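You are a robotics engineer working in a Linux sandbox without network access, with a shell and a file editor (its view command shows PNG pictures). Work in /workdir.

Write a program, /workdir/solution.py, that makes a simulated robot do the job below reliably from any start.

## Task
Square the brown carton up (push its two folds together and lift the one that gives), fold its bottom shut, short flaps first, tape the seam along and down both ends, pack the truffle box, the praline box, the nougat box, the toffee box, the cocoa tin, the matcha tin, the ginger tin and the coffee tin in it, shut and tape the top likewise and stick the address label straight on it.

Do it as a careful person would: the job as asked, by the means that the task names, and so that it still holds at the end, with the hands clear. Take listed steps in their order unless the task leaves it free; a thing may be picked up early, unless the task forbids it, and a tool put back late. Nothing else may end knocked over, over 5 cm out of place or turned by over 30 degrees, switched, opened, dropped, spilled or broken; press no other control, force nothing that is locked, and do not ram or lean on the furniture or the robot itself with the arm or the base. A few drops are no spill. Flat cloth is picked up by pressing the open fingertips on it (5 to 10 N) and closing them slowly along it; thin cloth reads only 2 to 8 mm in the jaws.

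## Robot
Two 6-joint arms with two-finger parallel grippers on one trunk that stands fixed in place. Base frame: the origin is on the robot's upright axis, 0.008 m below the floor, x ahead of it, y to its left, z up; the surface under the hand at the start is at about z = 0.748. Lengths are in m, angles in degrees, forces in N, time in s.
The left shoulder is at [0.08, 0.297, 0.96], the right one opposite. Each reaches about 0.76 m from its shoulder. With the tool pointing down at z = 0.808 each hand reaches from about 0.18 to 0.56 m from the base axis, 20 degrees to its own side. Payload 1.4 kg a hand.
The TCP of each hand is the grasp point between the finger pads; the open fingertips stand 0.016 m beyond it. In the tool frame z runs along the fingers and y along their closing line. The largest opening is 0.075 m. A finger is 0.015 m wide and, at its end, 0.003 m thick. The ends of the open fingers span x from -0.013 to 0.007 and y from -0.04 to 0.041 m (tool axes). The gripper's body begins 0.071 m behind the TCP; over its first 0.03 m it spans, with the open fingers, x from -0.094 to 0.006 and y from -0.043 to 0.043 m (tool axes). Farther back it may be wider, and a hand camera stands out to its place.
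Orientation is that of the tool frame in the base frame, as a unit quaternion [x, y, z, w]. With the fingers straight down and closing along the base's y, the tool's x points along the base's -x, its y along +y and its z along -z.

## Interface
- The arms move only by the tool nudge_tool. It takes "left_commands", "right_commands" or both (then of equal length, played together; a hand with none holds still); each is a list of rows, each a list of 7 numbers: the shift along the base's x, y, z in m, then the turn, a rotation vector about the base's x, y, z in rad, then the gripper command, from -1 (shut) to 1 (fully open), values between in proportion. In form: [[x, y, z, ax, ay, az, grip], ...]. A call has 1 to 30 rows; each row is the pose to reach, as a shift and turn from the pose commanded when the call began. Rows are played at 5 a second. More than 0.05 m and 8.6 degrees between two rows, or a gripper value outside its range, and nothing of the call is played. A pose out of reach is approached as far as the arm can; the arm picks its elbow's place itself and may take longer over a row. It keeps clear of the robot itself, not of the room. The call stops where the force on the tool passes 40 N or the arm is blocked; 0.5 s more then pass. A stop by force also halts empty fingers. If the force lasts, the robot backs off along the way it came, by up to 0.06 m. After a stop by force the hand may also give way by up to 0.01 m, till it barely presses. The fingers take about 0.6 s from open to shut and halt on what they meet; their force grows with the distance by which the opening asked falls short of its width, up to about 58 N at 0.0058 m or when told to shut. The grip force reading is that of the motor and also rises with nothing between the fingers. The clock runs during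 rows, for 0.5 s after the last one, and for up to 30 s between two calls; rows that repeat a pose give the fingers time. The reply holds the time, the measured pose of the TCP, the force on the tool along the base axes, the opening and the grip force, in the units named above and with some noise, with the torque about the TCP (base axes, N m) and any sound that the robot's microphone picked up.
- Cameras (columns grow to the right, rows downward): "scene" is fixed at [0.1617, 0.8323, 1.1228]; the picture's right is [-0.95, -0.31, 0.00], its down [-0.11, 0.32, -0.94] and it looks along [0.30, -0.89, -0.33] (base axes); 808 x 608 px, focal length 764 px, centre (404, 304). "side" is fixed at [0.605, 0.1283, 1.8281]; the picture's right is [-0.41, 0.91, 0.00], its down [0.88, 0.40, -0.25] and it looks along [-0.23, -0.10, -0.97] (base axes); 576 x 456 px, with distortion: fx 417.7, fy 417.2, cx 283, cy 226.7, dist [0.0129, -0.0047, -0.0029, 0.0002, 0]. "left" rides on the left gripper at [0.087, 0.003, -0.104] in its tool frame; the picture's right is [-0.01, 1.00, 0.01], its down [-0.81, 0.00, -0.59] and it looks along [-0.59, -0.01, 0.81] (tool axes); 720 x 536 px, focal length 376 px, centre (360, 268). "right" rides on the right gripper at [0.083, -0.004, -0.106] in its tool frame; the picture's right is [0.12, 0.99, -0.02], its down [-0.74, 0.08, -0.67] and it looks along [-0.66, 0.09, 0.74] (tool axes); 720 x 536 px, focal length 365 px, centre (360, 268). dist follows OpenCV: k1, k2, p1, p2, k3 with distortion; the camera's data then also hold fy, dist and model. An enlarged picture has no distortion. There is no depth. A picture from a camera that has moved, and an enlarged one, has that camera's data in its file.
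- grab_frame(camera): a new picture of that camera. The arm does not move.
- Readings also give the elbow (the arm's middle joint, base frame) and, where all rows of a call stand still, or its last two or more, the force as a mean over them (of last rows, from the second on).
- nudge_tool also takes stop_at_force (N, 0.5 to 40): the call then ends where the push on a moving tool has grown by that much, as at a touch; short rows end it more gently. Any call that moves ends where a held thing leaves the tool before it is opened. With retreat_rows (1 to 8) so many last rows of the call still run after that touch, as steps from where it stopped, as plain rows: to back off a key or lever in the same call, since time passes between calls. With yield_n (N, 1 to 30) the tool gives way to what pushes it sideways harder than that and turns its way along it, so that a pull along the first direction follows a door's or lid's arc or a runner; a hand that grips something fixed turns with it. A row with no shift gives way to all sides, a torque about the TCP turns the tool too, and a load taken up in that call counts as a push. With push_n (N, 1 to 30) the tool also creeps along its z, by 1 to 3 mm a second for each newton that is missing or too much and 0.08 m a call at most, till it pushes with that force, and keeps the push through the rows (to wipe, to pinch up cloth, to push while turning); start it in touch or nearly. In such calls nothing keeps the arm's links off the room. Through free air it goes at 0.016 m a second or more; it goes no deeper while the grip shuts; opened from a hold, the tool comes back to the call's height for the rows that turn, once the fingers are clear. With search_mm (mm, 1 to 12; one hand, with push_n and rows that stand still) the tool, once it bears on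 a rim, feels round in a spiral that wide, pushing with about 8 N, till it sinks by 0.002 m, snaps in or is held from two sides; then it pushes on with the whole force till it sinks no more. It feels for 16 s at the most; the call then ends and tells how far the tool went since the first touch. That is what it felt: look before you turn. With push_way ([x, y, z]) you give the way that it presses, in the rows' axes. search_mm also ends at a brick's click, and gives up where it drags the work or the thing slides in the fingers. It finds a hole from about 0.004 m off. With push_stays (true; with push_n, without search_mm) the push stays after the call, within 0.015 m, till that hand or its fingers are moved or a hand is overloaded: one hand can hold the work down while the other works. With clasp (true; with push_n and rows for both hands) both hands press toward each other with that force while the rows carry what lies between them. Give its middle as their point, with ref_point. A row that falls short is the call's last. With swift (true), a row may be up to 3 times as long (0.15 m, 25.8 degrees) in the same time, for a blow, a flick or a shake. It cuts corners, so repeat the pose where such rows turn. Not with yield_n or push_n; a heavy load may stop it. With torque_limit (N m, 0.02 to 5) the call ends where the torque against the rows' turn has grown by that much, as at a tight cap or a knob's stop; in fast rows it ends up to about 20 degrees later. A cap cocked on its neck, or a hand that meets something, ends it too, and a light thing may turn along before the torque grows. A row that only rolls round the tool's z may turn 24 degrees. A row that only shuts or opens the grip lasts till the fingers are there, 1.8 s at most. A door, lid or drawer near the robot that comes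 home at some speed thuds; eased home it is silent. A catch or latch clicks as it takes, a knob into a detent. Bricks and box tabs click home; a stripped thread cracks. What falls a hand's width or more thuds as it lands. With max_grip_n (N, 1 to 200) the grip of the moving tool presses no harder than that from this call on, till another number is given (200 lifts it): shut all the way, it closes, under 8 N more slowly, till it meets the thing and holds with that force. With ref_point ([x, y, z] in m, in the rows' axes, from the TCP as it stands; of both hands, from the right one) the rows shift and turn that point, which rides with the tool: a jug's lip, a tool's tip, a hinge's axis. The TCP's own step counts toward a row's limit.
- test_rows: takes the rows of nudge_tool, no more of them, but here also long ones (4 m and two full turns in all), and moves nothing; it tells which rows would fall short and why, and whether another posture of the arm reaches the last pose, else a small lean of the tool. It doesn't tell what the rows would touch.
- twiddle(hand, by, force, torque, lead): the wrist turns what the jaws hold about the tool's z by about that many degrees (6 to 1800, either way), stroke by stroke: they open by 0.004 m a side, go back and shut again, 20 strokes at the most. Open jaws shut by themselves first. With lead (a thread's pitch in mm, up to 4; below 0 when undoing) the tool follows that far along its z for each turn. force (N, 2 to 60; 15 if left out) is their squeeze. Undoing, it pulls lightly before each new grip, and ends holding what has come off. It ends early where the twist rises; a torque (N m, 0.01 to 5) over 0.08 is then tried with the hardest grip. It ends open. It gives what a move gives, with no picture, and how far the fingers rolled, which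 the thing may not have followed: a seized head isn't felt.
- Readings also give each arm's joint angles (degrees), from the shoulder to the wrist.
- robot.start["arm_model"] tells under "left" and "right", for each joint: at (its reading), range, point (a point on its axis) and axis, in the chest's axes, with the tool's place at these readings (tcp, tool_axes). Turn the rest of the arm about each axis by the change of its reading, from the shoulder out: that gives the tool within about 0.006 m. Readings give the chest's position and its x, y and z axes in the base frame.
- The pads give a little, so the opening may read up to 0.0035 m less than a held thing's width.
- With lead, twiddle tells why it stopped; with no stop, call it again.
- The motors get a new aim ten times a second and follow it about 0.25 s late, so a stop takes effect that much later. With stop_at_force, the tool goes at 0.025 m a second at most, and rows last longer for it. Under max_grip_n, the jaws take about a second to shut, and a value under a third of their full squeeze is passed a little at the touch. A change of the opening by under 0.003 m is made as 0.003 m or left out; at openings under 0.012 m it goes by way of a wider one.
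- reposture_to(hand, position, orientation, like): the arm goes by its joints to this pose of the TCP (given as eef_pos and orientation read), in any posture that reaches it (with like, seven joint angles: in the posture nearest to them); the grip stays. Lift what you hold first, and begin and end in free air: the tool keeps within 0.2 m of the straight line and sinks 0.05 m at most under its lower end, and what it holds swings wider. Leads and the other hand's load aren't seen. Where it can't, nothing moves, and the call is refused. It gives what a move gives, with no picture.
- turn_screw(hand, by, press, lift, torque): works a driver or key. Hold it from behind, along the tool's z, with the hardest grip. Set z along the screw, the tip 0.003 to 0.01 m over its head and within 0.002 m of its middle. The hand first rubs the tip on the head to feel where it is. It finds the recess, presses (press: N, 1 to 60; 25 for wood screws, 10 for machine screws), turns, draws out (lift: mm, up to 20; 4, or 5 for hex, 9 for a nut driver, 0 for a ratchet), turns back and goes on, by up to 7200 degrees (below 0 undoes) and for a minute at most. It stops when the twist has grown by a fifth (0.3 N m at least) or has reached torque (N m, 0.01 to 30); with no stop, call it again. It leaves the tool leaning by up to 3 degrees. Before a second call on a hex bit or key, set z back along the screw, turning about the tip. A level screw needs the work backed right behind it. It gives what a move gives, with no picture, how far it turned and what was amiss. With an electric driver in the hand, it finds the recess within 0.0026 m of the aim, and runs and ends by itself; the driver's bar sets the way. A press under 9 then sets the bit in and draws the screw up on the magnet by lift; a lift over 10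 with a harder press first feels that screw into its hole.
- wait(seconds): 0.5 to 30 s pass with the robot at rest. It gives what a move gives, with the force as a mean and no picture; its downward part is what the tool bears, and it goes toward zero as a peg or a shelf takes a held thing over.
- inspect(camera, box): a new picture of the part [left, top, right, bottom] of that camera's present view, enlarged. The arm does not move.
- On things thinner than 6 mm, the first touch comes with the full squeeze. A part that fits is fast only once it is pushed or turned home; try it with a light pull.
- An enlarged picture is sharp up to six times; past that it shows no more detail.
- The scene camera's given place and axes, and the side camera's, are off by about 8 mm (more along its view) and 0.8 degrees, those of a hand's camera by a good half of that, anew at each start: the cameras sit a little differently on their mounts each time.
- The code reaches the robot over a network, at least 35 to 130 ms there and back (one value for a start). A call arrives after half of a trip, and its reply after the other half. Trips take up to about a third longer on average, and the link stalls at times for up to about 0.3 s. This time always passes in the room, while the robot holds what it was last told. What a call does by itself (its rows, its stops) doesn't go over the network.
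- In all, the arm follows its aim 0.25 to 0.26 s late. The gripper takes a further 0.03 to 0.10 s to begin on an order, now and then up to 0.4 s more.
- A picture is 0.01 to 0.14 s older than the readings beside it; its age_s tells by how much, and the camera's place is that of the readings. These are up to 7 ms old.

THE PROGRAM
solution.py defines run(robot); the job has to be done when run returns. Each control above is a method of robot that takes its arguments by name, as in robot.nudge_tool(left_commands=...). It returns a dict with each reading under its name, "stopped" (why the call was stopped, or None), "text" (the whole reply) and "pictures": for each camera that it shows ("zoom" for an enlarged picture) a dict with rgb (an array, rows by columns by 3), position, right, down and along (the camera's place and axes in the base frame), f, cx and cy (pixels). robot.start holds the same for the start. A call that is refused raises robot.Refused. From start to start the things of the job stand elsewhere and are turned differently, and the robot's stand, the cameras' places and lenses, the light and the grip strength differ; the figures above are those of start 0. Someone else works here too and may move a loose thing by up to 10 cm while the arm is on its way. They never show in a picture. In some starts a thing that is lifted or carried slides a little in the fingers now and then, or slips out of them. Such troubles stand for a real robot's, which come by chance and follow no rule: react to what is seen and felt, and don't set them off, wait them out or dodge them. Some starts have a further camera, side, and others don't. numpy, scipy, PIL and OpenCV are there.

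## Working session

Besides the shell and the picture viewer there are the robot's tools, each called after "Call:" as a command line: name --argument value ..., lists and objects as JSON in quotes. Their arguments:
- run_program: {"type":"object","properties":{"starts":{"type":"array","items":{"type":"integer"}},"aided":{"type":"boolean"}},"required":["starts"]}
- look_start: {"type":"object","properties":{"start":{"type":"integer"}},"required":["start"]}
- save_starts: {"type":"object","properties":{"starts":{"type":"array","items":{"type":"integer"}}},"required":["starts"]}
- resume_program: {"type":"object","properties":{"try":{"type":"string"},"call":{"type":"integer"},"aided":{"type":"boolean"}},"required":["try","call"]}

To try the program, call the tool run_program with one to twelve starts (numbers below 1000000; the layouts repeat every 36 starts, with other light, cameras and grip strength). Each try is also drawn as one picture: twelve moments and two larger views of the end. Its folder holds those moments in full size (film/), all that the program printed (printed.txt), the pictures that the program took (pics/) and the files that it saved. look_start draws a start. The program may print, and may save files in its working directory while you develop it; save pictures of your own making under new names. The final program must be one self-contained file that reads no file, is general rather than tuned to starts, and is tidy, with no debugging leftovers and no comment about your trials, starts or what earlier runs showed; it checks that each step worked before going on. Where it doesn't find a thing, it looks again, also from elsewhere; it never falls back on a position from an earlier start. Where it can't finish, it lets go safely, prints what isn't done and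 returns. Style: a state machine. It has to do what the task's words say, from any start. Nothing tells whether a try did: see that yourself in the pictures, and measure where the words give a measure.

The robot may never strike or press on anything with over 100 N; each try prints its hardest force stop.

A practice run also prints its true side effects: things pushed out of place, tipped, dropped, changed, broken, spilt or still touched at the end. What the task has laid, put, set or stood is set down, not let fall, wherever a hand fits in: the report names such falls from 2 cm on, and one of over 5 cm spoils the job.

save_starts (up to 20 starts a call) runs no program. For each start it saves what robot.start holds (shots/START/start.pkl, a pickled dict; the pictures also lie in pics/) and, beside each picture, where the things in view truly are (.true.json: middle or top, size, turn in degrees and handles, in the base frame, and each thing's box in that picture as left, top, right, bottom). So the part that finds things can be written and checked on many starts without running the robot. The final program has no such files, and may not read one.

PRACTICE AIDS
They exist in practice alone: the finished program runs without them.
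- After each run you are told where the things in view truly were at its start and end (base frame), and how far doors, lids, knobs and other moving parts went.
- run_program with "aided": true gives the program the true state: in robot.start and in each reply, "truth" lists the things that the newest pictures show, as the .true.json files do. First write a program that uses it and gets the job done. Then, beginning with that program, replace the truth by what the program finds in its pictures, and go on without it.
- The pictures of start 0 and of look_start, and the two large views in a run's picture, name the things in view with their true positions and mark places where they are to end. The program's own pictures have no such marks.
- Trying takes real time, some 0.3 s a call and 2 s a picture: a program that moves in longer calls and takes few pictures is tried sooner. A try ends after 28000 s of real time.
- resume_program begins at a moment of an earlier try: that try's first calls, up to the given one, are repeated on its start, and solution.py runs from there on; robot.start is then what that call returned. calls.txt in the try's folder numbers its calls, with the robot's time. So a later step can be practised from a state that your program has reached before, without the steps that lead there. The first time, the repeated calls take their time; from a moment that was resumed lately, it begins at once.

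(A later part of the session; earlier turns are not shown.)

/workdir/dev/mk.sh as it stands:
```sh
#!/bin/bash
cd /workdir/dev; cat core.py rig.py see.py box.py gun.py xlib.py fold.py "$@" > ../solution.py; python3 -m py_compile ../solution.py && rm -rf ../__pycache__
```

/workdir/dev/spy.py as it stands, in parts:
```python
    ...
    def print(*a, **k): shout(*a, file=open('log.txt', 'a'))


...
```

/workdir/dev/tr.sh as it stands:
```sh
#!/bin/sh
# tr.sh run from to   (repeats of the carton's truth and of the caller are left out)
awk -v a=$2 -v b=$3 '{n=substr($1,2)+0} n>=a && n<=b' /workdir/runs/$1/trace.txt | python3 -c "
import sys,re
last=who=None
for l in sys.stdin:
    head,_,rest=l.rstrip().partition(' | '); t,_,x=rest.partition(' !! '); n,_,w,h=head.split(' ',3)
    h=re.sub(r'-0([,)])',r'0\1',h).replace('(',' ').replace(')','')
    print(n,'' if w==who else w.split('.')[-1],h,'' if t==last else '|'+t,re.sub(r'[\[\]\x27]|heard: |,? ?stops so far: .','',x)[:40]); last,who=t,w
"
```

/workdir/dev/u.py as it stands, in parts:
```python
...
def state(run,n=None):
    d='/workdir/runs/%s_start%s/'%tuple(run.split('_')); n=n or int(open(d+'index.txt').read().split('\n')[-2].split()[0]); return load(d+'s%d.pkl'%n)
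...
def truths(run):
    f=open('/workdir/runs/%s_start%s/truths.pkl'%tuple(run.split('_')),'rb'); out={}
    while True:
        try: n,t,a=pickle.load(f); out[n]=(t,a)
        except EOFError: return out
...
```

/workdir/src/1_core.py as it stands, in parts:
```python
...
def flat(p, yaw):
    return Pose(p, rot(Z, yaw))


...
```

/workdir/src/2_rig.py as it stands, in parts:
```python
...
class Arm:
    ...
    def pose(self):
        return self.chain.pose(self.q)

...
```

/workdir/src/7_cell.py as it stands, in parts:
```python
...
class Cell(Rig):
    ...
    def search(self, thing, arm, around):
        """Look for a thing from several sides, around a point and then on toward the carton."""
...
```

```bash
cd /workdir && dev/tr.sh 105_start44 423 431 | cut -c1-170; dev/tr.sh 105_start46 447 456 | cut -c1-170; echo; for r in runs/10[25]_start*; do grep "turn_over.tip_over" $r/trace.txt | sed -n 2p | cut -d' ' -f4- | sed -e "s|^|${r##*/} |" -e 's/ c8.*//'; done
```

```text
#424 travel l 339,-6,151 e -1,0,0 F 3,1,-3 w0 r 418,-283,153 e 0,1,0 F 0,0,1 w0 |T(426,-130,131) y-74 t90 c88 f96/91/90/90 
#428 tip_over l 337,-36,169 e -3,-5,11 F -2,6,-1 w0 r 402,-253,158 e -5,5,-1 F 2,-6,-1 w0 |T(427,-129,131) y-74 t90 c88 f96/91/90/90? 
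#429  l 446,-29,170 e -6,-22,32 F 0,0,2 w0 r 505,-208,151 e -13,26,13 F 0,-1,1 w0 |T(406,-119,131) y-48 t90 c88 f-0/91/0/90? 
#430  l 444,16,137 e -1,-1,-1 F 1,-2,-1 w0 r 527,-258,140 e 1,1,2 F 5,-3,-1 w0  
#431 travel l 408,75,257 e -1,2,-2 F -5,0,-2 w75 r 335,-251,246 e 2,2,-1 F 1,-1,1 w75 |T(402,-140,131) y-48 t90 c88 f-0/91/0/90 
#447 travel l 346,-4,151 e 2,-1,-1 F 0,1,0 w0 r 415,-279,151 e 0,2,0 F 1,0,0 w0 |T(430,-126,132) y-75 t90 c88 f90/91/90/90 
#448 settle l 343,-3,150 e -1,-1,-2 F 2,0,0 w0 r 416,-281,149 e 0,0,-2 F 0,2,0 w0  
#452 tip_over l 342,-32,168 e -2,-5,10 F -2,6,-2 w0 r 402,-250,158 e -4,5,0 F 2,-5,-1 w0 |T(430,-126,132) y-75 t90 c88 f90/91/90/90? 
#453  l 450,-36,192 e -4,-28,54 F -2,2,5 w0 r 511,-213,184 e -6,23,46 F 1,0,7 w0 |T(424,-124,132) y-76 t90 c88 f90/1/0/90? 
#454  l 460,5,191 e 12,-11,53 F 1,0,4 w0 r 525,-260,141 e 1,0,3 F -5,4,0 w0 |T(428,-109,141) y-75 t85 c88 f-1/1/0/90? 
#456 travel l 426,23,230 e 4,0,-1 F -6,1,-4 w75 r 328,-233,258 e 1,0,1 F 0,0,0 w75 |T(402,-85,125) y2 t88 c88 f0/90/0/-1? 

102_start36 l(448,-36,196) e(-3,-29,58) F(-1,1,3) w0 r(513,-211,184) e(-6,23,46) F(-2,-1,7) w0 | T(423,-106,131) y-71 t90
102_start37 l(513,-15,146) e(-2,-7,8) F(-3,7,1) w0 r(575,-234,144) e(-2,3,6) F(2,-7,1) w0 | T(517,-110,149) y-77 t179
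102_start39 l(457,-22,163) e(-0,-14,25) F(-1,4,2) w0 r(511,-221,172) e(-4,17,34) F(0,-3,6) w0 | T(461,-140,85) y-75 t0
102_start41 l(496,-12,146) e(-1,-7,8) F(-3,5,1) w0 r(586,-219,145) e(-2,4,7) F(2,-5,1) w0 | T(453,-140,68) y-68 t2
102_start42 l(495,-11,147) e(-2,-6,9) F(-3,6,0) w0 r(587,-219,144) e(-1,4,6) F(3,-7,0) w0 | T(455,-142,68) y-66 t2
102_start45 l(467,-8,152) e(3,-4,14) F(-2,6,1) w0 r(557,-212,146) e(-3,8,8) F(2,-5,0) w0 | T(486,-114,151) y-66 t177
102_start47 l(474,-9,151) e(2,-4,13) F(-2,6,1) w0 r(552,-222,141) e(-3,5,3) F(2,-6,1) w0 | T(492,-115,151) y-70 t177
102_start50 l(469,-0,182) e(-1,-25,44) F(-2,3,4) w0 r(545,-167,196) e(-11,29,58) F(-1,-1,9) w0 | T(470,-111,131) y-68 t90
102_start51 l(532,17,145) e(-1,-8,7) F(-2,6,0) w1 r(612,-191,144) e(-3,7,6) F(2,-6,0) w0 | T(538,-90,149) y-66 t178
105_start36 l(452,-17,146) e(-2,-9,8) F(-2,5,0) w0 r(516,-232,143) e(-1,5,5) F(2,-6,0) w0 | T(469,-121,148) y-73 t179
105_start40 l(451,-37,195) e(-4,-29,57) F(-2,2,5) w0 r(509,-211,188) e(-8,26,50) F(0,-1,8) w0 | T(430,-128,132) y-76 t90
105_start41 l(451,-43,147) e(0,-6,9) F(-2,7,2) w0 r(518,-259,144) e(-1,5,6) F(2,-6,0) w0 | T(425,-160,131) y-73 t90
105_start42 l(455,-14,148) e(1,-7,10) F(-2,7,1) w0 r(517,-234,141) e(0,2,3) F(1,-7,0) w0 | T(409,-142,66) y-75 t0
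105_start43 l(462,-10,147) e(3,-1,9) F(-1,6,1) w1 r(510,-232,144) e(-4,7,6) F(1,-7,1) w0 | T(407,-139,68) y-79 t2
105_start44 l(446,-29,170) e(-6,-22,32) F(-0,-0,2) w0 r(505,-208,151) e(-13,26,13) F(0,-1,1) w0 | T(406,-119,131) y-48 t90
105_start46 l(450,-36,192) e(-4,-28,54) F(-2,2,5) w0 r(511,-213,184) e(-6,23,46) F(1,-0,7) w0 | T(424,-124,132) y-76 t90
105_start47 l(455,-10,150) e(2,-3,12) F(-1,6,1) w0 r(514,-230,141) e(-4,6,3) F(1,-5,1) w0 | T(481,-134,150) y-75 t178
105_start48 l(457,-13,150) e(-0,-5,12) F(-1,6,2) w0 r(514,-229,168) e(-1,9,30) F(1,-5,5) w0 | T(460,-133,83) y-77 t0
105_start49 l(517,-44,145) e(-0,-6,7) F(-1,6,2) w0 r(573,-263,145) e(-2,6,7) F(1,-6,1) w0 | T(526,-124,149) y-78 t180
105_start52 l(459,-12,150) e(5,-4,12) F(-1,6,2) w1 r(512,-232,142) e(-5,4,4) F(2,-6,1) w0 | T(411,-140,70) y-73 t3
105_start53 l(455,-14,145) e(-1,-5,7) F(-1,6,0) w0 r(512,-232,146) e(-3,6,8) F(-0,-5,0) w0 | T(471,-119,148) y-76 t180
```

```bash
cd /workdir && cat >> dev/u.py <<'E'
def tips(pat):
    for r in sorted(glob.glob('/workdir/runs/%s_start*'%pat)):
        run=r.split('/')[-1].replace('start','')
        try: T=truths(run)
        except Exception: continue
        L=[l for l in open(r+'/trace.txt') if 'turn_over.tip_over' in l]; seen=[l for l in open(r+'/log.txt') if ' see ' in l]
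        N=[int(l.split()[0][1:]) for l in L]
        for n,l in zip(N,L):
            if any(0<n-k<4 for k in N): continue
            job=state(run); c=flat((0,0,0),float(re.search(r' y(-?\d+)',l)[1])); out=''
            for a,x in zip(job.arms,T[n][1]):
                R=c.R.T@a.chain.pose(x[0]).R; out+=' n%s u%s'%((R.T@X*a.side).round(2),(R.T@Z).round(2))
            nx=next(k for k in seen if int(k.split()[0][1:])>n)
            print(run,*re.findall(r'e(\([-\d,]+\))',l),out.replace('0.','.').replace('  ',' '),' '.join(nx.split()[2:6]))
E
dev/q <<'E'
from u import *
tips('10[25]')
E
```

```text
102_36 (-4,-6,11) (-4,5,0)  n[-.28 .02 .96] u[-.72 .66 -.22] n[ .59 -.42 .69] u[ .81 .32 -.49] 1.19 (447,-145,131) y-60 UP
102_36 (1,-2,10) (-6,8,-1)  n[-.3 -.09 .95] u[-.87 .43 -.23] n[.45 .72 .52] u[-.53 .69 -.49] 1.15 (454,-86,83) y-60 LY
102_37 (-5,-5,8) (-4,3,-1)  n[-.28 .09 .95] u[-.53 .82 -.24] n[ .46 -.55 .7 ] u[ .86 .1 -.49] 1.15 (519,-135,83) y-76 LY
102_39 (-2,-4,8) (-4,5,-0)  n[-.29 -.05 .96] u[-.86 .45 -.24] n[ .68 -.26 .69] u[ .7  .52 -.49] 1.17 (462,-147,83) y-75 LY
102_41 (-2,-5,8) (-4,3,-2)  n[-.27 .1  .96] u[-.53 .82 -.24] n[ .46 -.57 .69] u[ .86 .1 -.49] 1.18 (522,-128,84) y-68 LY
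102_42 (-2,-4,10) (-3,4,-2)  n[-.3  .  .95] u[-.72 .65 -.23] n[ .47 -.55 .7 ] u[ .86 .11 -.49] 1.17 (521,-128,83) y-66 LY
102_45 (-1,-5,10) (-4,7,-0)  n[-.28 .08 .96] u[-.53 .82 -.22] n[-.29 .65 .7 ] u[-.87 .12 -.48] 1.15 (486,-120,83) y-67 LY
102_47 (-2,-4,10) (-4,5,-2)  n[-.27 .09 .96] u[-.53 .82 -.23] n[ .44 -.56 .7 ] u[ .87 .09 -.48] 1.10 (484,-122,83) y-72 LY
102_50 (-2,-6,9) (-5,7,0)  n[-.28 .08 .96] u[-.53 .82 -.23] n[ .67 -.24 .7 ] u[ .7  .52 -.49] 1.26 (475,-137,129) y-78 UP
102_50 (-3,-6,9) (-5,6,0)  n[-.3 -.07 .95] u[-.86 .45 -.24] n[ .59 -.4  .7 ] u[ .81 .32 -.49] 1.14 (502,-126,83) y-82 LY
102_51 (-1,-6,10) (-5,7,-3)  n[-.27 -.05 .96] u[-.86 .45 -.23] n[ .45 -.56 .69] u[ .87 .09 -.49] 1.11 (548,-97,83) y-67 LY
105_36 (-3,-5,8) (-5,5,-1)  n[-.29 .02 .96] u[-.72 .65 -.23] n[ .46 -.56 .69] u[ .86 .1 -.5 ] 1.14 (456,-132,83) y-73 LY
105_40 (-3,-5,11) (-3,5,0)  n[-.26 .09 .96] u[-.52 .82 -.22] n[ .68 -.26 .69] u[ .7  .52 -.49] 1.26 (421,-128,130) y-79 UP
105_40 (-5,-5,6) (-4,5,1)  n[-.28 .04 .96] u[-.72 .65 -.24] n[ .59 -.43 .68] u[ .81 .33 -.49] 1.21 (458,-138,84) y-80 LY
105_41 (-4,-4,7) (-3,5,-1)  n[-.28 .09 .96] u[-.53 .82 -.23] n[.26 .67 .69] u[-.52 .7 -.49] 1.17 (459,-158,84) y-74 LY
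105_42 (-3,-5,7) (-1,4,-2)  n[-.29 -.06 .96] u[-.86 .44 -.24] n[.44 .58 .69] u[-.32 .82 -.49] 1.19 (463,-132,83) y-74 LY
105_43 (-1,-2,7) (-3,5,-2)  n[-.29 .09 .95] u[-.52 .82 -.24] n[ .58 -.42 .69] u[ .81 .33 -.49] 1.15 (462,-130,84) y-78 LY
105_44 (-3,-5,11) (-5,5,-1)  n[-.29 -.06 .96] u[-.86 .45 -.23] n[ .67 -.25 .7 ] u[ .7  .52 -.49] 1.06 (398,-136,55) y-48 UP
105_46 (-2,-5,10) (-4,5,-0)  n[-.28 .09 .96] u[-.52 .82 -.22] n[ .57 -.42 .71] u[ .82 .31 -.48] 0.81 (403,-62,54) y-1 UP
105_47 (-1,-4,10) (-4,5,-3)  n[-.29 -.08 .95] u[-.86 .45 -.22] n[ .46 -.55 .7 ] u[ .87 .09 -.49] 1.05 (458,-123,84) y-76 LY
105_48 (-4,-4,8) (-3,4,-1)  n[-.3  .01 .95] u[-.72 .65 -.23] n[ .68 -.24 .69] u[ .69 .52 -.5 ] 1.17 (459,-130,83) y-77 LY
105_49 (-4,-4,4) (-4,6,-0)  n[-.3 -.07 .95] u[-.86 .45 -.24] n[ .47 -.53 .7 ] u[ .86 .11 -.5 ] 1.14 (519,-158,83) y-78 LY
105_52 (-1,-4,10) (-6,4,-3)  n[-.3 -.08 .95] u[-.86 .45 -.23] n[ .58 -.42 .7 ] u[ .81 .32 -.49] 1.21 (466,-126,84) y-73 LY
105_53 (-2,-4,7) (-4,4,1)  n[-.29 -.05 .96] u[-.86 .45 -.23] n[ .68 -.25 .68] u[ .69 .52 -.5 ] 1.16 (457,-131,84) y-76 LY
```

```bash
cd /workdir; wc -l src/*; cat src/mk.sh; grep -n "def \|^class " src/90_work.py | head -100
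```

```text
   315 src/1_core.py
   286 src/2_rig.py
   297 src/3_see.py
   189 src/4_things.py
    85 src/5_carton.py
   353 src/6_plans.py
   244 src/7_cell.py
   355 src/8_moving.py
   489 src/90_work.py
   290 src/91_job.py
     6 src/mk.sh
  2909 total
#!/bin/sh
# mk.sh            -> clean final program
# mk.sh 'python'   -> with the development layer and these extra lines
cd /workdir; cat src/[0-9]*.py > solution.py
if [ $# -gt 0 ]; then cat dev/spy.py >> solution.py; printf '%s\n' "$@" >> solution.py; fi
python3 -m py_compile solution.py
13:def tilts(place):
18:class Worker(Mover):
23:    def either(self, plan, carton, least=0.):
26:    def holding(self, carton, grip=gun_grip(True)):
35:    def fit_for_taping(self, carton, least=0.):
41:    def fit_for_shutting(self, carton, least=0.):
49:    def packing(self, carton, place, tilt, least=0.):
52:    def fit_for_packing(self, carton, least=0.):
59:    def work_place(self, carton, packing):
73:    def squaring(self, blocks):
83:    def course(self):
96:    def open_up(self, harder):
124:    def shearing(self, target, sides, shift, turn, least=0.):
142:    def true_up(self, target):
160:    def keep_down(self, end, side):
165:        def beginning_with(first):
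179:    def bend(self, side, proud=None):
205:    def stand_back(self, arm):
213:    def crease(self, side, opening):
231:    def press_roller(self, x, z, pitch, force):
246:    def float_roller(self, pitch, *points):
259:    def shut_flaps(self, step):
273:    def check_gun(self, within):
284:    def roll_tape(self, within):
316:    def cut_tape(self):
326:    def bare_spots(self):
342:    def dab(self, aim, force):
350:    def tipping(self, start, goal, least=0.):
360:    def tip_over(self, target):
364:        def merit(choice, least):
393:    def enter(self, place, tilt, opening=None):
401:    def thread(self, aims):
407:    def stow(self, good, place, tilt):
427:    def shove(self, aims):
440:    def labelling(self, carton, least=0.):
457:    def take_label(self, step):
469:    def stick_label(self, take, lay, hold, place, grip):
```

```bash
cd /workdir; cat src/91_job.py
```

```text
# ---------------------------------------------------------------- the job

class Job(Worker):
    """The state machine. Each state does one step, or finds it done, and names the next state."""
    STEPS = ('squaring the carton', 'folding its bottom', 'taping its bottom', 'packing the goods', 'folding its top',
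             'taping its top', 'sticking the label on')
    WAY_OUT = {'give_up': 'clear_hands', 'return_gun': 'clear_hands', 'clear_hands': None}

    def __init__(self, robot):
        super().__init__(robot)
        self.state, self.done, self.visits, self.failures = 'survey', 0, Counter(), Counter()
        self.resume, self.given_up, self.creased, self.jams = None, False, {}, 0

    @property
    def stage(self):
        """What visits and failures are counted by."""
        return self.state, self.done, sum(good.packed for good in self.goods)

    def care(self, usual):
        """1 for the usual number of visits to a state, and less as it has to make do."""
        return np.interp(self.visits[self.stage], (usual, usual + 6), (1, .1))

    def observe(self):
        likely, self.likely = self.likely, []
        return self.see_carton(*likely)

    @property
    def place(self):
        """Where the carton is to stand for the step at hand."""
        return self.places[np.clip(self.done - 2, 0, 2)]

    def set_right(self, fitness, care):
        """Bring the carton back to its place if it has strayed too far: by a long flap while one stands. Tells whether it had."""
        carton, place = self.carton, self.place
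        if fitness(carton) > .35 * care * fitness(place):
            return False
        if min(carton.folds[side] for side in SIDES) < 20:
            self.carry_toward(place, care)
        else:
            self.slide(carton.placed(place.foot, place.pose.yaw))
        self.observe()
        return True

    def survey(self):
        views = self.calibrate()
        missing = [thing for thing in [self.card, self.feeder, self.gun, *self.goods] if not self.find(thing, views)]
        for thing in missing:
            arm = self.left if isinstance(thing, Good) else self.right
            if thing is not self.card:
                self.search(thing, arm, self.carton.foot + vec(.05, arm.side * .33, 0))
        return 'prepare'

    def prepare(self):
        """While the carton lies flat, put the gun and the goods out of the way of the work."""
        self.places = [self.work_place(Carton(closed=closed), packing) for closed, packing in ((False, False), (True, True), (True, False))]
        zone = self.course()
        self.reserved = np.vstack([zone, zone_of(*self.places, wider=.06)])
        if self.make_room(zone):
            return 'prepare'
        if not self.gun_turned:
            self.turn_gun(zone)
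        return 'square'

    def square(self):
        carton = self.observe()
        if not carton.lying or carton.corner > 45:
            return 'stand'
        self.open_up(1.25 + .15 * min(self.failures[self.stage], 2))
        return 'square'

    def stand(self):
        """Bring the carton upright and square to where it can be shut."""
        carton, care = self.carton, self.care(4)
        if carton.lying and carton.corner < 45:
            return 'square'
        square = not carton.lying and abs(carton.corner - 90) < 10 - 4 * care
        if square and self.fit_for_shutting(carton) > .5 * care * self.fit_for_shutting(self.place):
            self.done, self.creased, self.jams = max(self.done, 1), {}, 0
            return 'fold'
        if carton.lying or carton.closed or not self.true_up(self.place):
            self.carry_toward(self.place, care)
        self.observe()
        return 'stand'

    def proud_flap(self):
        """The short flap that may be in the long ones' way: one that could not be squeezed home, after jams each in turn."""
        ends = sorted(ENDS, key=lambda side: -self.creased.get(side, 0))
        doubtful = self.jams or self.creased.get(ends[0], 0) > PROUD
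        return ends[self.jams // 2 % 2] if doubtful and self.failures[self.stage] < 3 else None

    def fold(self):
        carton = self.carton
        if carton.lying:
            return 'stand'
        if self.set_right(self.fit_for_shutting, self.care(9)):
            return 'fold'
        standing = [side for side, fold in carton.folds.items() if fold < (45 if side in ENDS else 36)]
        fresh = [side for side in ENDS if side not in self.creased and max(carton.folds[long] for long in SIDES) < 10]
        if standing and standing[0] in ENDS:
            self.bend(standing[0])
        elif fresh:
            self.creased[fresh[0]] = self.crease(fresh[0], .012 if carton.closed or self.jams else .017)
        elif not standing:
            self.done = 5 if carton.closed else 2
            return 'tape'
        else:
            return self.fold_long(*standing)
        self.observe()
        return 'fold'

    def fold_long(self, side, second=None):
        """If a long flap of the empty carton jams, the short ones are first squeezed once more."""
        self.bend(side, second and self.proud_flap())
        if self.observe().folds[side] < 36:
            self.creased, self.jams = self.creased if self.carton.closed or self.jams else {}, self.jams + 1
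        return 'fold'

    def tape(self):
        if self.set_right(self.fit_for_taping, self.care(1)):
            return 'tape'
        self.make_room(zone_of(taping_plan().best(self.right, self.carton.pose, self.fixed())))
        if self.gun_step(self.gun.pose, True).merit <= 0:
            self.turn_gun()
        self.take_gun(True)
        self.roll_tape(.01 + .002 * self.failures[self.stage])
        self.lay_gun(self.gun.pose)
        return 'check_tape'

    def check_tape(self):
        carton = self.observe()
        if min(carton.folds[side] for side in SIDES) < 78:
            return 'fold'
        if self.bare_spots():
            print('The tape is missing in places.')
            if self.visits[self.stage] < 3 + self.failures[('tape', *self.stage[1:])]:
                return 'tape'
        self.done = 6 if carton.closed else 3
        return 'label' if carton.closed else 'gather'

    def gather(self):
        """Fetch the far goods while the carton is not in the arm's way."""
        far = [good for good in self.by_distance(self.goods) if norm((good.pose.p - self.left.chain.base)[:2]) > .52]
        if not far or self.visits[self.stage] > 18 or self.failures[self.stage] > 3:
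            self.review_goods()
            return 'turn_over'
        self.shift_good(far[0], zone_of(self.place, wider=.02))
        return 'gather'

    def turn_over(self):
        if self.observe().closed:
            return 'set_up'
        self.tip_over(self.place)
        return 'turn_over'

    def set_up(self):
        """Bring the carton, open end up, to where it can be packed."""
        care = self.care(3)
        if not self.carton.lying and self.fit_for_packing(self.carton) > .65 * care * self.fit_for_packing(self.place):
            return 'pack'
        self.carry_toward(self.place, care)
        self.observe()
        return 'set_up'

    def pack(self):
        waiting = [good for good in self.goods if not good.packed]
        if not waiting:
            self.observe()
            self.done = 4
            return 'stand'
        place = PLACES[-len(waiting)]
        goods = self.by_distance(good for good in waiting if isinstance(good, place[0]))
        merits = {tilt: self.packing(self.carton, place, tilt).merit for tilt in tilts(place)}
        if max(merits.values()) <= 0:
            return 'set_up'
        for beside in PLACES[:-len(waiting)] if self.blocked[place] else ():
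            if beside[:2] == (Box, place[1]):
                aims = self.enter(beside, max(merits, key=merits.get), 0)
                self.thread(aims[:4])
                self.shove(aims)
        choices = [(merit, (good, tilt)) for tilt, merit in merits.items() if merit > .6 * max(merits.values())
                   for good in goods if not good.lying]
        choice = pick_best(choices, lambda choice, least: self.picking(*choice, OFF_MIDDLE, least=max(least, .3)).merit)
        if choice:
            self.stow(choice[0], place, choice[1])
        else:
            self.shift_good(goods[0])
        return 'pack'

    def label(self):
        merit, *how = self.labelling(self.observe())
        if merit < (.72 if self.visits[self.stage] < 3 else .1) and not self.right.held:
            goal = self.sliding_goal(self.carton, lambda goal, least: self.labelling(goal, least / .6)[0] * .6, 2)
            if self.labelling(goal)[0] > merit * 1.2:
                self.slide(goal)
                return 'label'
        check(how, 'the hands cannot bring the label to the carton')
        self.stick_label(*how)
        carton, label = self.observe(), Label('label')
        check(label.refine(self.views, carton.pose @ how[3]), 'the label is not on the carton')
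        if abs(wrap(label.pose.yaw - carton.pose.yaw, 180)) > 8:
            print('The label is stuck on askew.')
        self.done = 7
        return 'return_gun'

    @property
    def gun_is_back(self):
        home = self.gun_home
        return not home or not self.right.held and norm(self.gun.pose.p - home.p) < .04 and angle(self.gun.pose.R, home.R) < 23

    def return_gun(self):
        if self.gun_is_back:
            return 'clear_hands'
        pose, merit = self.home_for_gun(self.carton)
        if not self.right.held and self.gun_step(self.gun.pose, False).merit <= 0:
            self.turn_gun()
        elif merit > .3:
            if not self.right.held:
                self.take_gun(False)
            self.lay_gun(pose)
            self.confirm(self.gun, self.right)
        else:
            self.slide(self.sliding_goal(self.observe(), lambda goal, _: self.home_for_gun(goal)[1] * 1.5))
            self.observe()
        return 'return_gun'

    def clear_hands(self):
        self.travel({arm: raised(arm, arm.side * 30) for arm in self.arms if not arm.held}, self.blocks(), Arm.FULL)
        return None

    def draw_back(self):
        """After a trouble: take all force off, let go of what is not carried, and raise the hands."""
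        for arm in self.arms:
            arm.relax()
            arm.aim, arm.busy = Aim(arm.pose), False
            if arm.held and arm.width < arm.held.WIDTHS[0]:
                arm.held.upset, arm.held = True, None
        self.go({arm: arm.aim.exerting(opening=None if arm.held else min(arm.width + .02, Arm.FULL)) for arm in self.arms}, hold=2)
        for arm in self.arms:
            start, other = arm.aim.pose, self.other(arm).balls()
            least = min(gap_between(arm.balls(), other)[0] - .005, -.005)
            way = list(takewhile(lambda pose: arm.reach(pose) > 0 and gap_between(arm.balls(arm.solve(pose)[0]), other)[0] > least, (
                start.back(.02 * (not arm.held)) + Z * z for z in np.linspace(0, max(TABLE_ABOUT + .22 - start.p[2], .05), 9))))
            if way:
                self.go({arm: way}, speed=.07)
        return 'take_stock' if self.table and not self.given_up else self.resume

    def take_stock(self):
        if self.left.held:
            self.set_good_aside()
        self.observe()
        if self.right.held is self.gun:
            self.lay_gun(self.gun.pose)
        self.review_goods()
        return self.resume

    def give_up(self):
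        """Put down whatever the hands hold."""
        if self.left.held:
            self.set_good_aside()
        if self.right.held is self.gun:
            self.lay_gun(self.gun.pose)
        return 'return_gun' if self.table else None

    def step(self):
        """Do one state. One that fails is taken up again; one that keeps failing leads to the way out."""
        state, stage = self.state, self.stage
        self.visits[stage] += 1
        try:
            check(self.visits[stage] < 30, 'there is no headway')
            self.state = getattr(self, state)()
        except (Trouble, ValueError, ArithmeticError, cv2.error) as trouble:
            print(f'{state}: {trouble}')
            self.failures[stage] += 1
            if state not in ('draw_back', 'take_stock'):
                self.resume = 'check_tape' if state == 'tape' else state
            if self.failures[stage] > 5:
                self.resume, self.given_up = self.resume and self.WAY_OUT.get(self.resume, 'give_up'), True
            self.state = self.resume if state == 'draw_back' else 'draw_back'

    def run(self):
        while self.state:
            self.step()
        left = self.STEPS[self.done:] + ('putting the tape gun back',) * (not self.gun_is_back)
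        print('Not done: ' + ', '.join(left) + '.' if left else 'The carton is packed, taped and labelled.')


def run(robot):
    Job(robot).run()
```

```bash
cd /workdir; sed -n 1,158p src/90_work.py; echo ......; sed -n 340,392p src/90_work.py
```

```text
# ---------------------------------------------------------------- working on the carton

FLOOR = BOARD - WALL
COLUMNS = (-.03, .027)
PLACES = [(Box, x, y, FLOOR) for x in COLUMNS for y in (.02, -.02)] + [(Tin, x, 0, FLOOR) for x in COLUMNS] + [
    (Tin, 0, y, FLOOR + Good.HEIGHT) for y in (.039, -.039)]
PROUD = .023
PACKING_RANGE, SHUTTING_RANGE = ((.42, .05), -120), (((.43, -.125), -46), ((.47, -.125), -44))


def tilts(place):
    """The tilts of the hand at which it fits between the short flaps, with a good at this place."""
    return (9, 11) if place[1] < 0 else (5, 7) if place[1] else (-8, -4)


class Worker(Mover):
    """Squares, folds, tapes, tips, packs and labels."""

    # where the work is done

    def either(self, plan, carton, least=0.):
        return finest(plan.best(arm, carton.pose, self.surroundings(), None, least) for arm in self.arms)

    def holding(self, carton, grip=gun_grip(True)):
        """The left hand's steps while the gun goes along: it holds the flaps shut, then the carton steady."""
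        steps = []
        for plan, part, wider in ((shutting_plan(), TAPING[:4], 0), (dab_plan(*STEADY), TAPING[3:], .028)):
            hand = np.vstack([hand_balls(Arm.FULL) + (0, 0, 0, wider), self.gun.balls(grip.inv())])
            gun = Step(1, self.right, [rolling(grip, *k).within(carton.pose) for k in part], hand)
            steps.append(plan.best(self.left, carton.pose, self.fixed(), gun.swept))
        return steps

    def fit_for_taping(self, carton, least=0.):
        merit = self.room_for(carton)
        if merit > least:
            merit = min(merit, taping_plan().best(self.right, carton.pose, self.fixed(), None, least).merit)
        return min(merit, *(step.merit for step in self.holding(carton))) if merit > least else merit

    def fit_for_shutting(self, carton, least=0.):
        """How well the hands can fold what is left to fold of a carton that stands like this, and tape it."""
        merit, folds = self.fit_for_taping(carton, least), carton.folds
        for plan in [edge_plan(side) for side in folds if folds[side] < 36] + [squeeze_plan(side) for side in ENDS if folds[side] < 80]:
            if merit > least:
                merit = min(merit, self.either(plan, carton, least).merit)
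        return merit

    def packing(self, carton, place, tilt, least=0.):
        return packing_plan(tilt, *place[1:], place[0] is Box).best(self.left, carton.pose, self.surroundings(), None, least)

    def fit_for_packing(self, carton, least=0.):
        merit = self.room_for(carton)
        for place in PLACES:
            if merit > least:
                merit = min(merit, finest(self.packing(carton, place, tilt, least / 2.5) for tilt in tilts(place)).merit * 2.5)
        return merit

    def work_place(self, carton, packing):
        """The best place for the carton to be shut in, or packed in. It is best amid the range that the arms allow."""
        fitness, (middle, usual), (far, turn) = (self.fit_for_packing, PACKING_RANGE, (2, 600)) if packing else (
            self.fit_for_shutting, SHUTTING_RANGE[carton.closed], (.25, 40))
        others, choices = np.vstack([self.gun.balls(self.gun.pose)[::4, :3]] + [good.pose.p for good in self.goods if not good.packed]), []
        for foot, change in product(self.grid((.28, .58), (-.22, .3), .015), np.linspace(-1, 1, 9) * (40 if packing else 12)):
            crowd = (Block(flat(foot, usual + change), (LONG / 2, SHORT / 2, 1)).distance(others) < .05).sum()
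            choices.append((1 - .05 * crowd - norm(foot[:2] - middle) / far - abs(change) / turn, (foot, usual + change)))
        place = pick_best(choices, lambda place, least: fitness(carton.placed(*place), least), .6)
        check(place, 'there is no place to work on the carton')
        return carton.placed(*place)

    # squaring

    def squaring(self, blocks):
        """Both hands' steps, and the carton as it will lie after them."""
        carton = self.carton
        fold = carton.pose @ (vec(-LONG / 2, 0, -WALL / 2) - heading(carton.corner) * SHORT / 2)
        base, start = flat((*fold[:2], self.table.z), carton.pose.yaw), round(carton.corner) if carton.corner > 6 else 2
        options = [[squaring_plan(arm.side, off, start).best(arm, base, self.table.blocks(.011) + blocks[1:]) for arm in self.arms]
                   for off in (0, -.02, .02, -.035, .035)]
        return (max(options, key=lambda steps: round(min(step.merit for step in steps) * 4 + .4)),
                carton.changed(None, 75).placed(base @ (X * .18), base.yaw, True))

    def course(self):
        """The room that it takes to square the flat carton, stand it up and work on it."""
        steps, carton = self.squaring(self.fixed())
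        check(min(step.merit for step in steps) > 0, 'the hands do not reach the folds')
        parts = [*steps, carton]
        while carton.lying:
            carton, steps, stages = self.next_rest(carton, self.places[0])
            parts += steps + stages
            check(len(parts) < 25, 'there is no way to stand the carton up')
        for a, b in zip([carton] + self.places, self.places):
            parts += [between(a.facing(b.pose.yaw), b, share) for share in (.25, .5, .75, 1)]
        return np.vstack([zone_of(*parts, wider=.012), [(*self.feeder.pose @ (-X * far), .03) for far in (.05, .09, .13)]])

    def open_up(self, harder):
        """Push the two folds together, lift the right one, and bend the walls over so that they stay up."""
        carton, (left, right) = self.carton, self.arms
        steps, opened = self.squaring(self.fixed())
        check(min(step.merit for step in steps) > 0, 'the hands do not reach the folds')
        self.make_room(zone_of(*steps))
        self.approach(*steps, opening=0)
        self.confirm_carton()
        ways = {step.arm: step.aims for step in steps}
        if carton.corner < 6:
            self.go({arm: (way[1] + Z * (self.table.z - (way[1].pose @ way[1].at)[2] - .004)).exerting(-Z * 4)
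                     for arm, way in ways.items()}, speed=.03, hold=2)
            ways = {arm: [aim + Z * ((arm.pose @ arm.aim.at)[2] - self.table.z) for aim in way] for arm, way in ways.items()}
        self.go({arm: way[1] for arm, way in ways.items()}, speed=.03, hold=1)
        self.settle(left, right, tolerance=.001)
        along = carton.pose.R[:, 0]
        self.go({arm: way[2].exerting() + along * arm.side * .006 for arm, way in ways.items()}, speed=.03, hold=1)
        for first, last, share in ((2, 3, .35), (2, 4, harder), (4, 7, 1)):
            self.go({arm: [aim.exerting(aim.force * share) for aim in way[first:last]] for arm, way in ways.items()}, speed=.035, hold=1)
            if abs((left.lag() - right.lag()) @ along) > .025:
                self.go({arm: [aim.exerting() for aim in way[last - 1::-1]] for arm, way in ways.items()}, speed=.05)
                raise Trouble('the folds did not give')
        self.go({arm: way[7:] for arm, way in ways.items()}, speed=.045, hold=15)
        self.go({right: ways[right][:-len(BENDING) - 1:-1]}, speed=.04)
        self.back_off({right: along * .1}, .04)
        self.carton, self.likely = opened, [carton, opened.changed(None, 35).placed(opened.foot, carton.pose.yaw, True)]
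        self.back_off({left: -left.aim.pose.R[:, 2] * .03, right: Z * .05})

    def shearing(self, target, sides, shift, turn, least=0.):
        """Both hands' steps that shear the tube past square by two flaps and bring it back to a target, and its stages."""
        carton, steps = self.carton, []
        over, last = (139, 94) if carton.corner < 90 else (75, 87)
        start, end = (np.r_[k.foot, k.pose.yaw, corner] for k, corner in ((carton, carton.corner), (target, last)))
        middle = np.r_[end[:3] + shift, end[3] + turn, over]
        stages = [carton.changed(None, k[4]).placed(k[:3], k[3]) for k in (start, *np.linspace(start, middle, 5), *np.linspace(middle, end, 4)[1:])]
        merit, model = min(map(self.room_for, stages[3:])) * 2, Carton(corner=round(carton.corner))
        for arm, side in zip(self.arms, sides):
            if merit <= least:
                return [Step()], stages
            frames = [stage.hinge(side)[0] @ model.hinge(side)[0].inv() for stage in stages]
            other = Step(1, self.left, steps[0].aims[:2], steps[0].hand).swept if steps else None
            steps.append(pinch_plan(side, model.corner, (0,) * 8).best(arm, frames, self.surroundings(), other, least))
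            merit = min(merit, steps[-1].merit)
        steps[0].merit = min(merit, ease(gap_between(*(step.balls for step in steps)).min())) if merit > 0 else merit
        return steps, stages

    def true_up(self, target):
        """Bend the standing tube's creases till it stays square, and set it at a target. Tells whether the hands could."""
        choices = [(1 - math.hypot(x, y) * 2 - abs(turn + 30) / 300, (sides, vec(x, y, 0), turn)) for sides, x, y, turn in product(
            (('back', 'right'), ('back', 'front'), ('left', 'right'), ('left', 'front')), (-.04, 0, .04), (-.04, 0, .04), (0, -15, -30, -45))]
        choice = pick_best(choices, lambda choice, least: self.shearing(target, *choice, least)[0][0].merit, .7)
        if not choice:
            return False
        steps, stages = self.shearing(target, *choice)
        self.make_room(zone_of(*steps, *stages))
        self.pinch(*steps)
        self.carton, self.likely = stages[-1], [self.carton]
        self.go({step.arm: step.aims[2:6] for step in steps}, speed=.07, spin=25, hold=5)
        self.go({step.arm: step.aims[6:] for step in steps}, speed=.06, spin=20, hold=2)
        self.unpinch(*self.arms)
        return True

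    # folding
......
        return bare

    def dab(self, aim, force):
        """The left fingertips come down on a point and press."""
        self.travel({self.left: aim.pose + Z * .015}, self.blocks(), 0, .012)
        self.settle(self.left)
        self.go({self.left: [aim.exerting(-Z * 2), aim.exerting(-Z * force)]}, speed=.04, hold=2)

    # turning the carton over

    def tipping(self, start, goal, least=0.):
        """Both hands' steps to lift the carton by two points off its middle and lay it on its side."""
        first, last = start.pose @ PIVOT, goal.pose @ vec(0, -PIVOT[1], -WALL - PIVOT[2])
        tall, ahead = math.hypot(SHORT / 2 + BOARD - PIVOT[1], WALL + FLAP + PIVOT[2]), -goal.pose.R[:, 2]
        foot = vec(*last[:2], self.table.z) - ahead * tall * .45
        points = [first, vec(*first[:2], self.table.z + tall + .004), foot + Z * (tall + .01)]
        points += [foot + tall * (Z * cos(a) + ahead * sin(a)) - Z * .004 for a in (5, 15, 27)] + [last - Z * .003]
        frames = [flat(point, (goal if i > 1 else start).pose.yaw) for i, point in enumerate(points)]
        return [pivot_plan(arm.side).best(arm, frames, self.surroundings(), None, least) for arm in self.arms]

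    def tip_over(self, target):
        """Lay the carton, which stands on its open flaps, on its side with those toward the robot, or first slide it round for that."""
        start, model = self.carton, Carton(closed=True)

        def merit(choice, least):
            goal = model.placed(*choice, True)
            value = self.room_for(goal)
            if value > least:
                value = min(value, *(step.merit for step in self.tipping(start, goal, least)))
            if value > least:
                value = min(value, self.fit_for_standing(goal, target, least))
            return value

        choices = [(1 - norm(foot - start.foot) * 2 - abs(turn) / 250, (foot + heading(start.pose.yaw + turn + 90) * .04, start.pose.yaw + turn))
                   for foot in self.grid((.3, .6), (-.2, .2), .03) for turn in range(-75, 16, 15)]
        choice, ready = pick_best(choices, merit, .65), start.placed(self.places[0].foot, -76)
        if (start.pose.yaw > -60 or norm(start.foot - ready.foot) > .05) and (not choice or merit(choice, 0) < .4):
            return self.slide(self.sliding_goal(start, lambda goal, _: (-46 - goal.pose.yaw) / 50, wish=ready))
        check(choice, 'there is no room to turn the carton over')
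        goal = model.placed(*choice, True)
        steps = self.tipping(start, goal)
        self.make_room(zone_of(goal, start.placed((start.foot + goal.foot) / 2, (start.pose.yaw + choice[1]) / 2)))
        inward = {step.arm: [step.arm.side * (goal if i > 1 else start).pose.R[:, 0] for i in range(7)] for step in steps}
        self.approach(*(Step(1, step.arm, [step.aims[0] + inward[step.arm][0] * -.02]) for step in steps), opening=0)
        self.confirm_carton()
        self.go({step.arm: [step.aims[0], step.aims[0].exerting(inward[step.arm][0] * 8)] for step in steps}, speed=.04, hold=2)
        self.carton, self.likely = goal, [start]
        self.go({step.arm: [aim.exerting(way * 8 + Z * .45) for aim, way in zip(step.aims, inward[step.arm])] for step in steps},
                speed=.05, spin=15, hold=2)
        self.go({step.arm: [step.aims[-1], step.aims[-1] + inward[step.arm][-1] * -.025] for step in steps}, speed=.04)

    # packing
```

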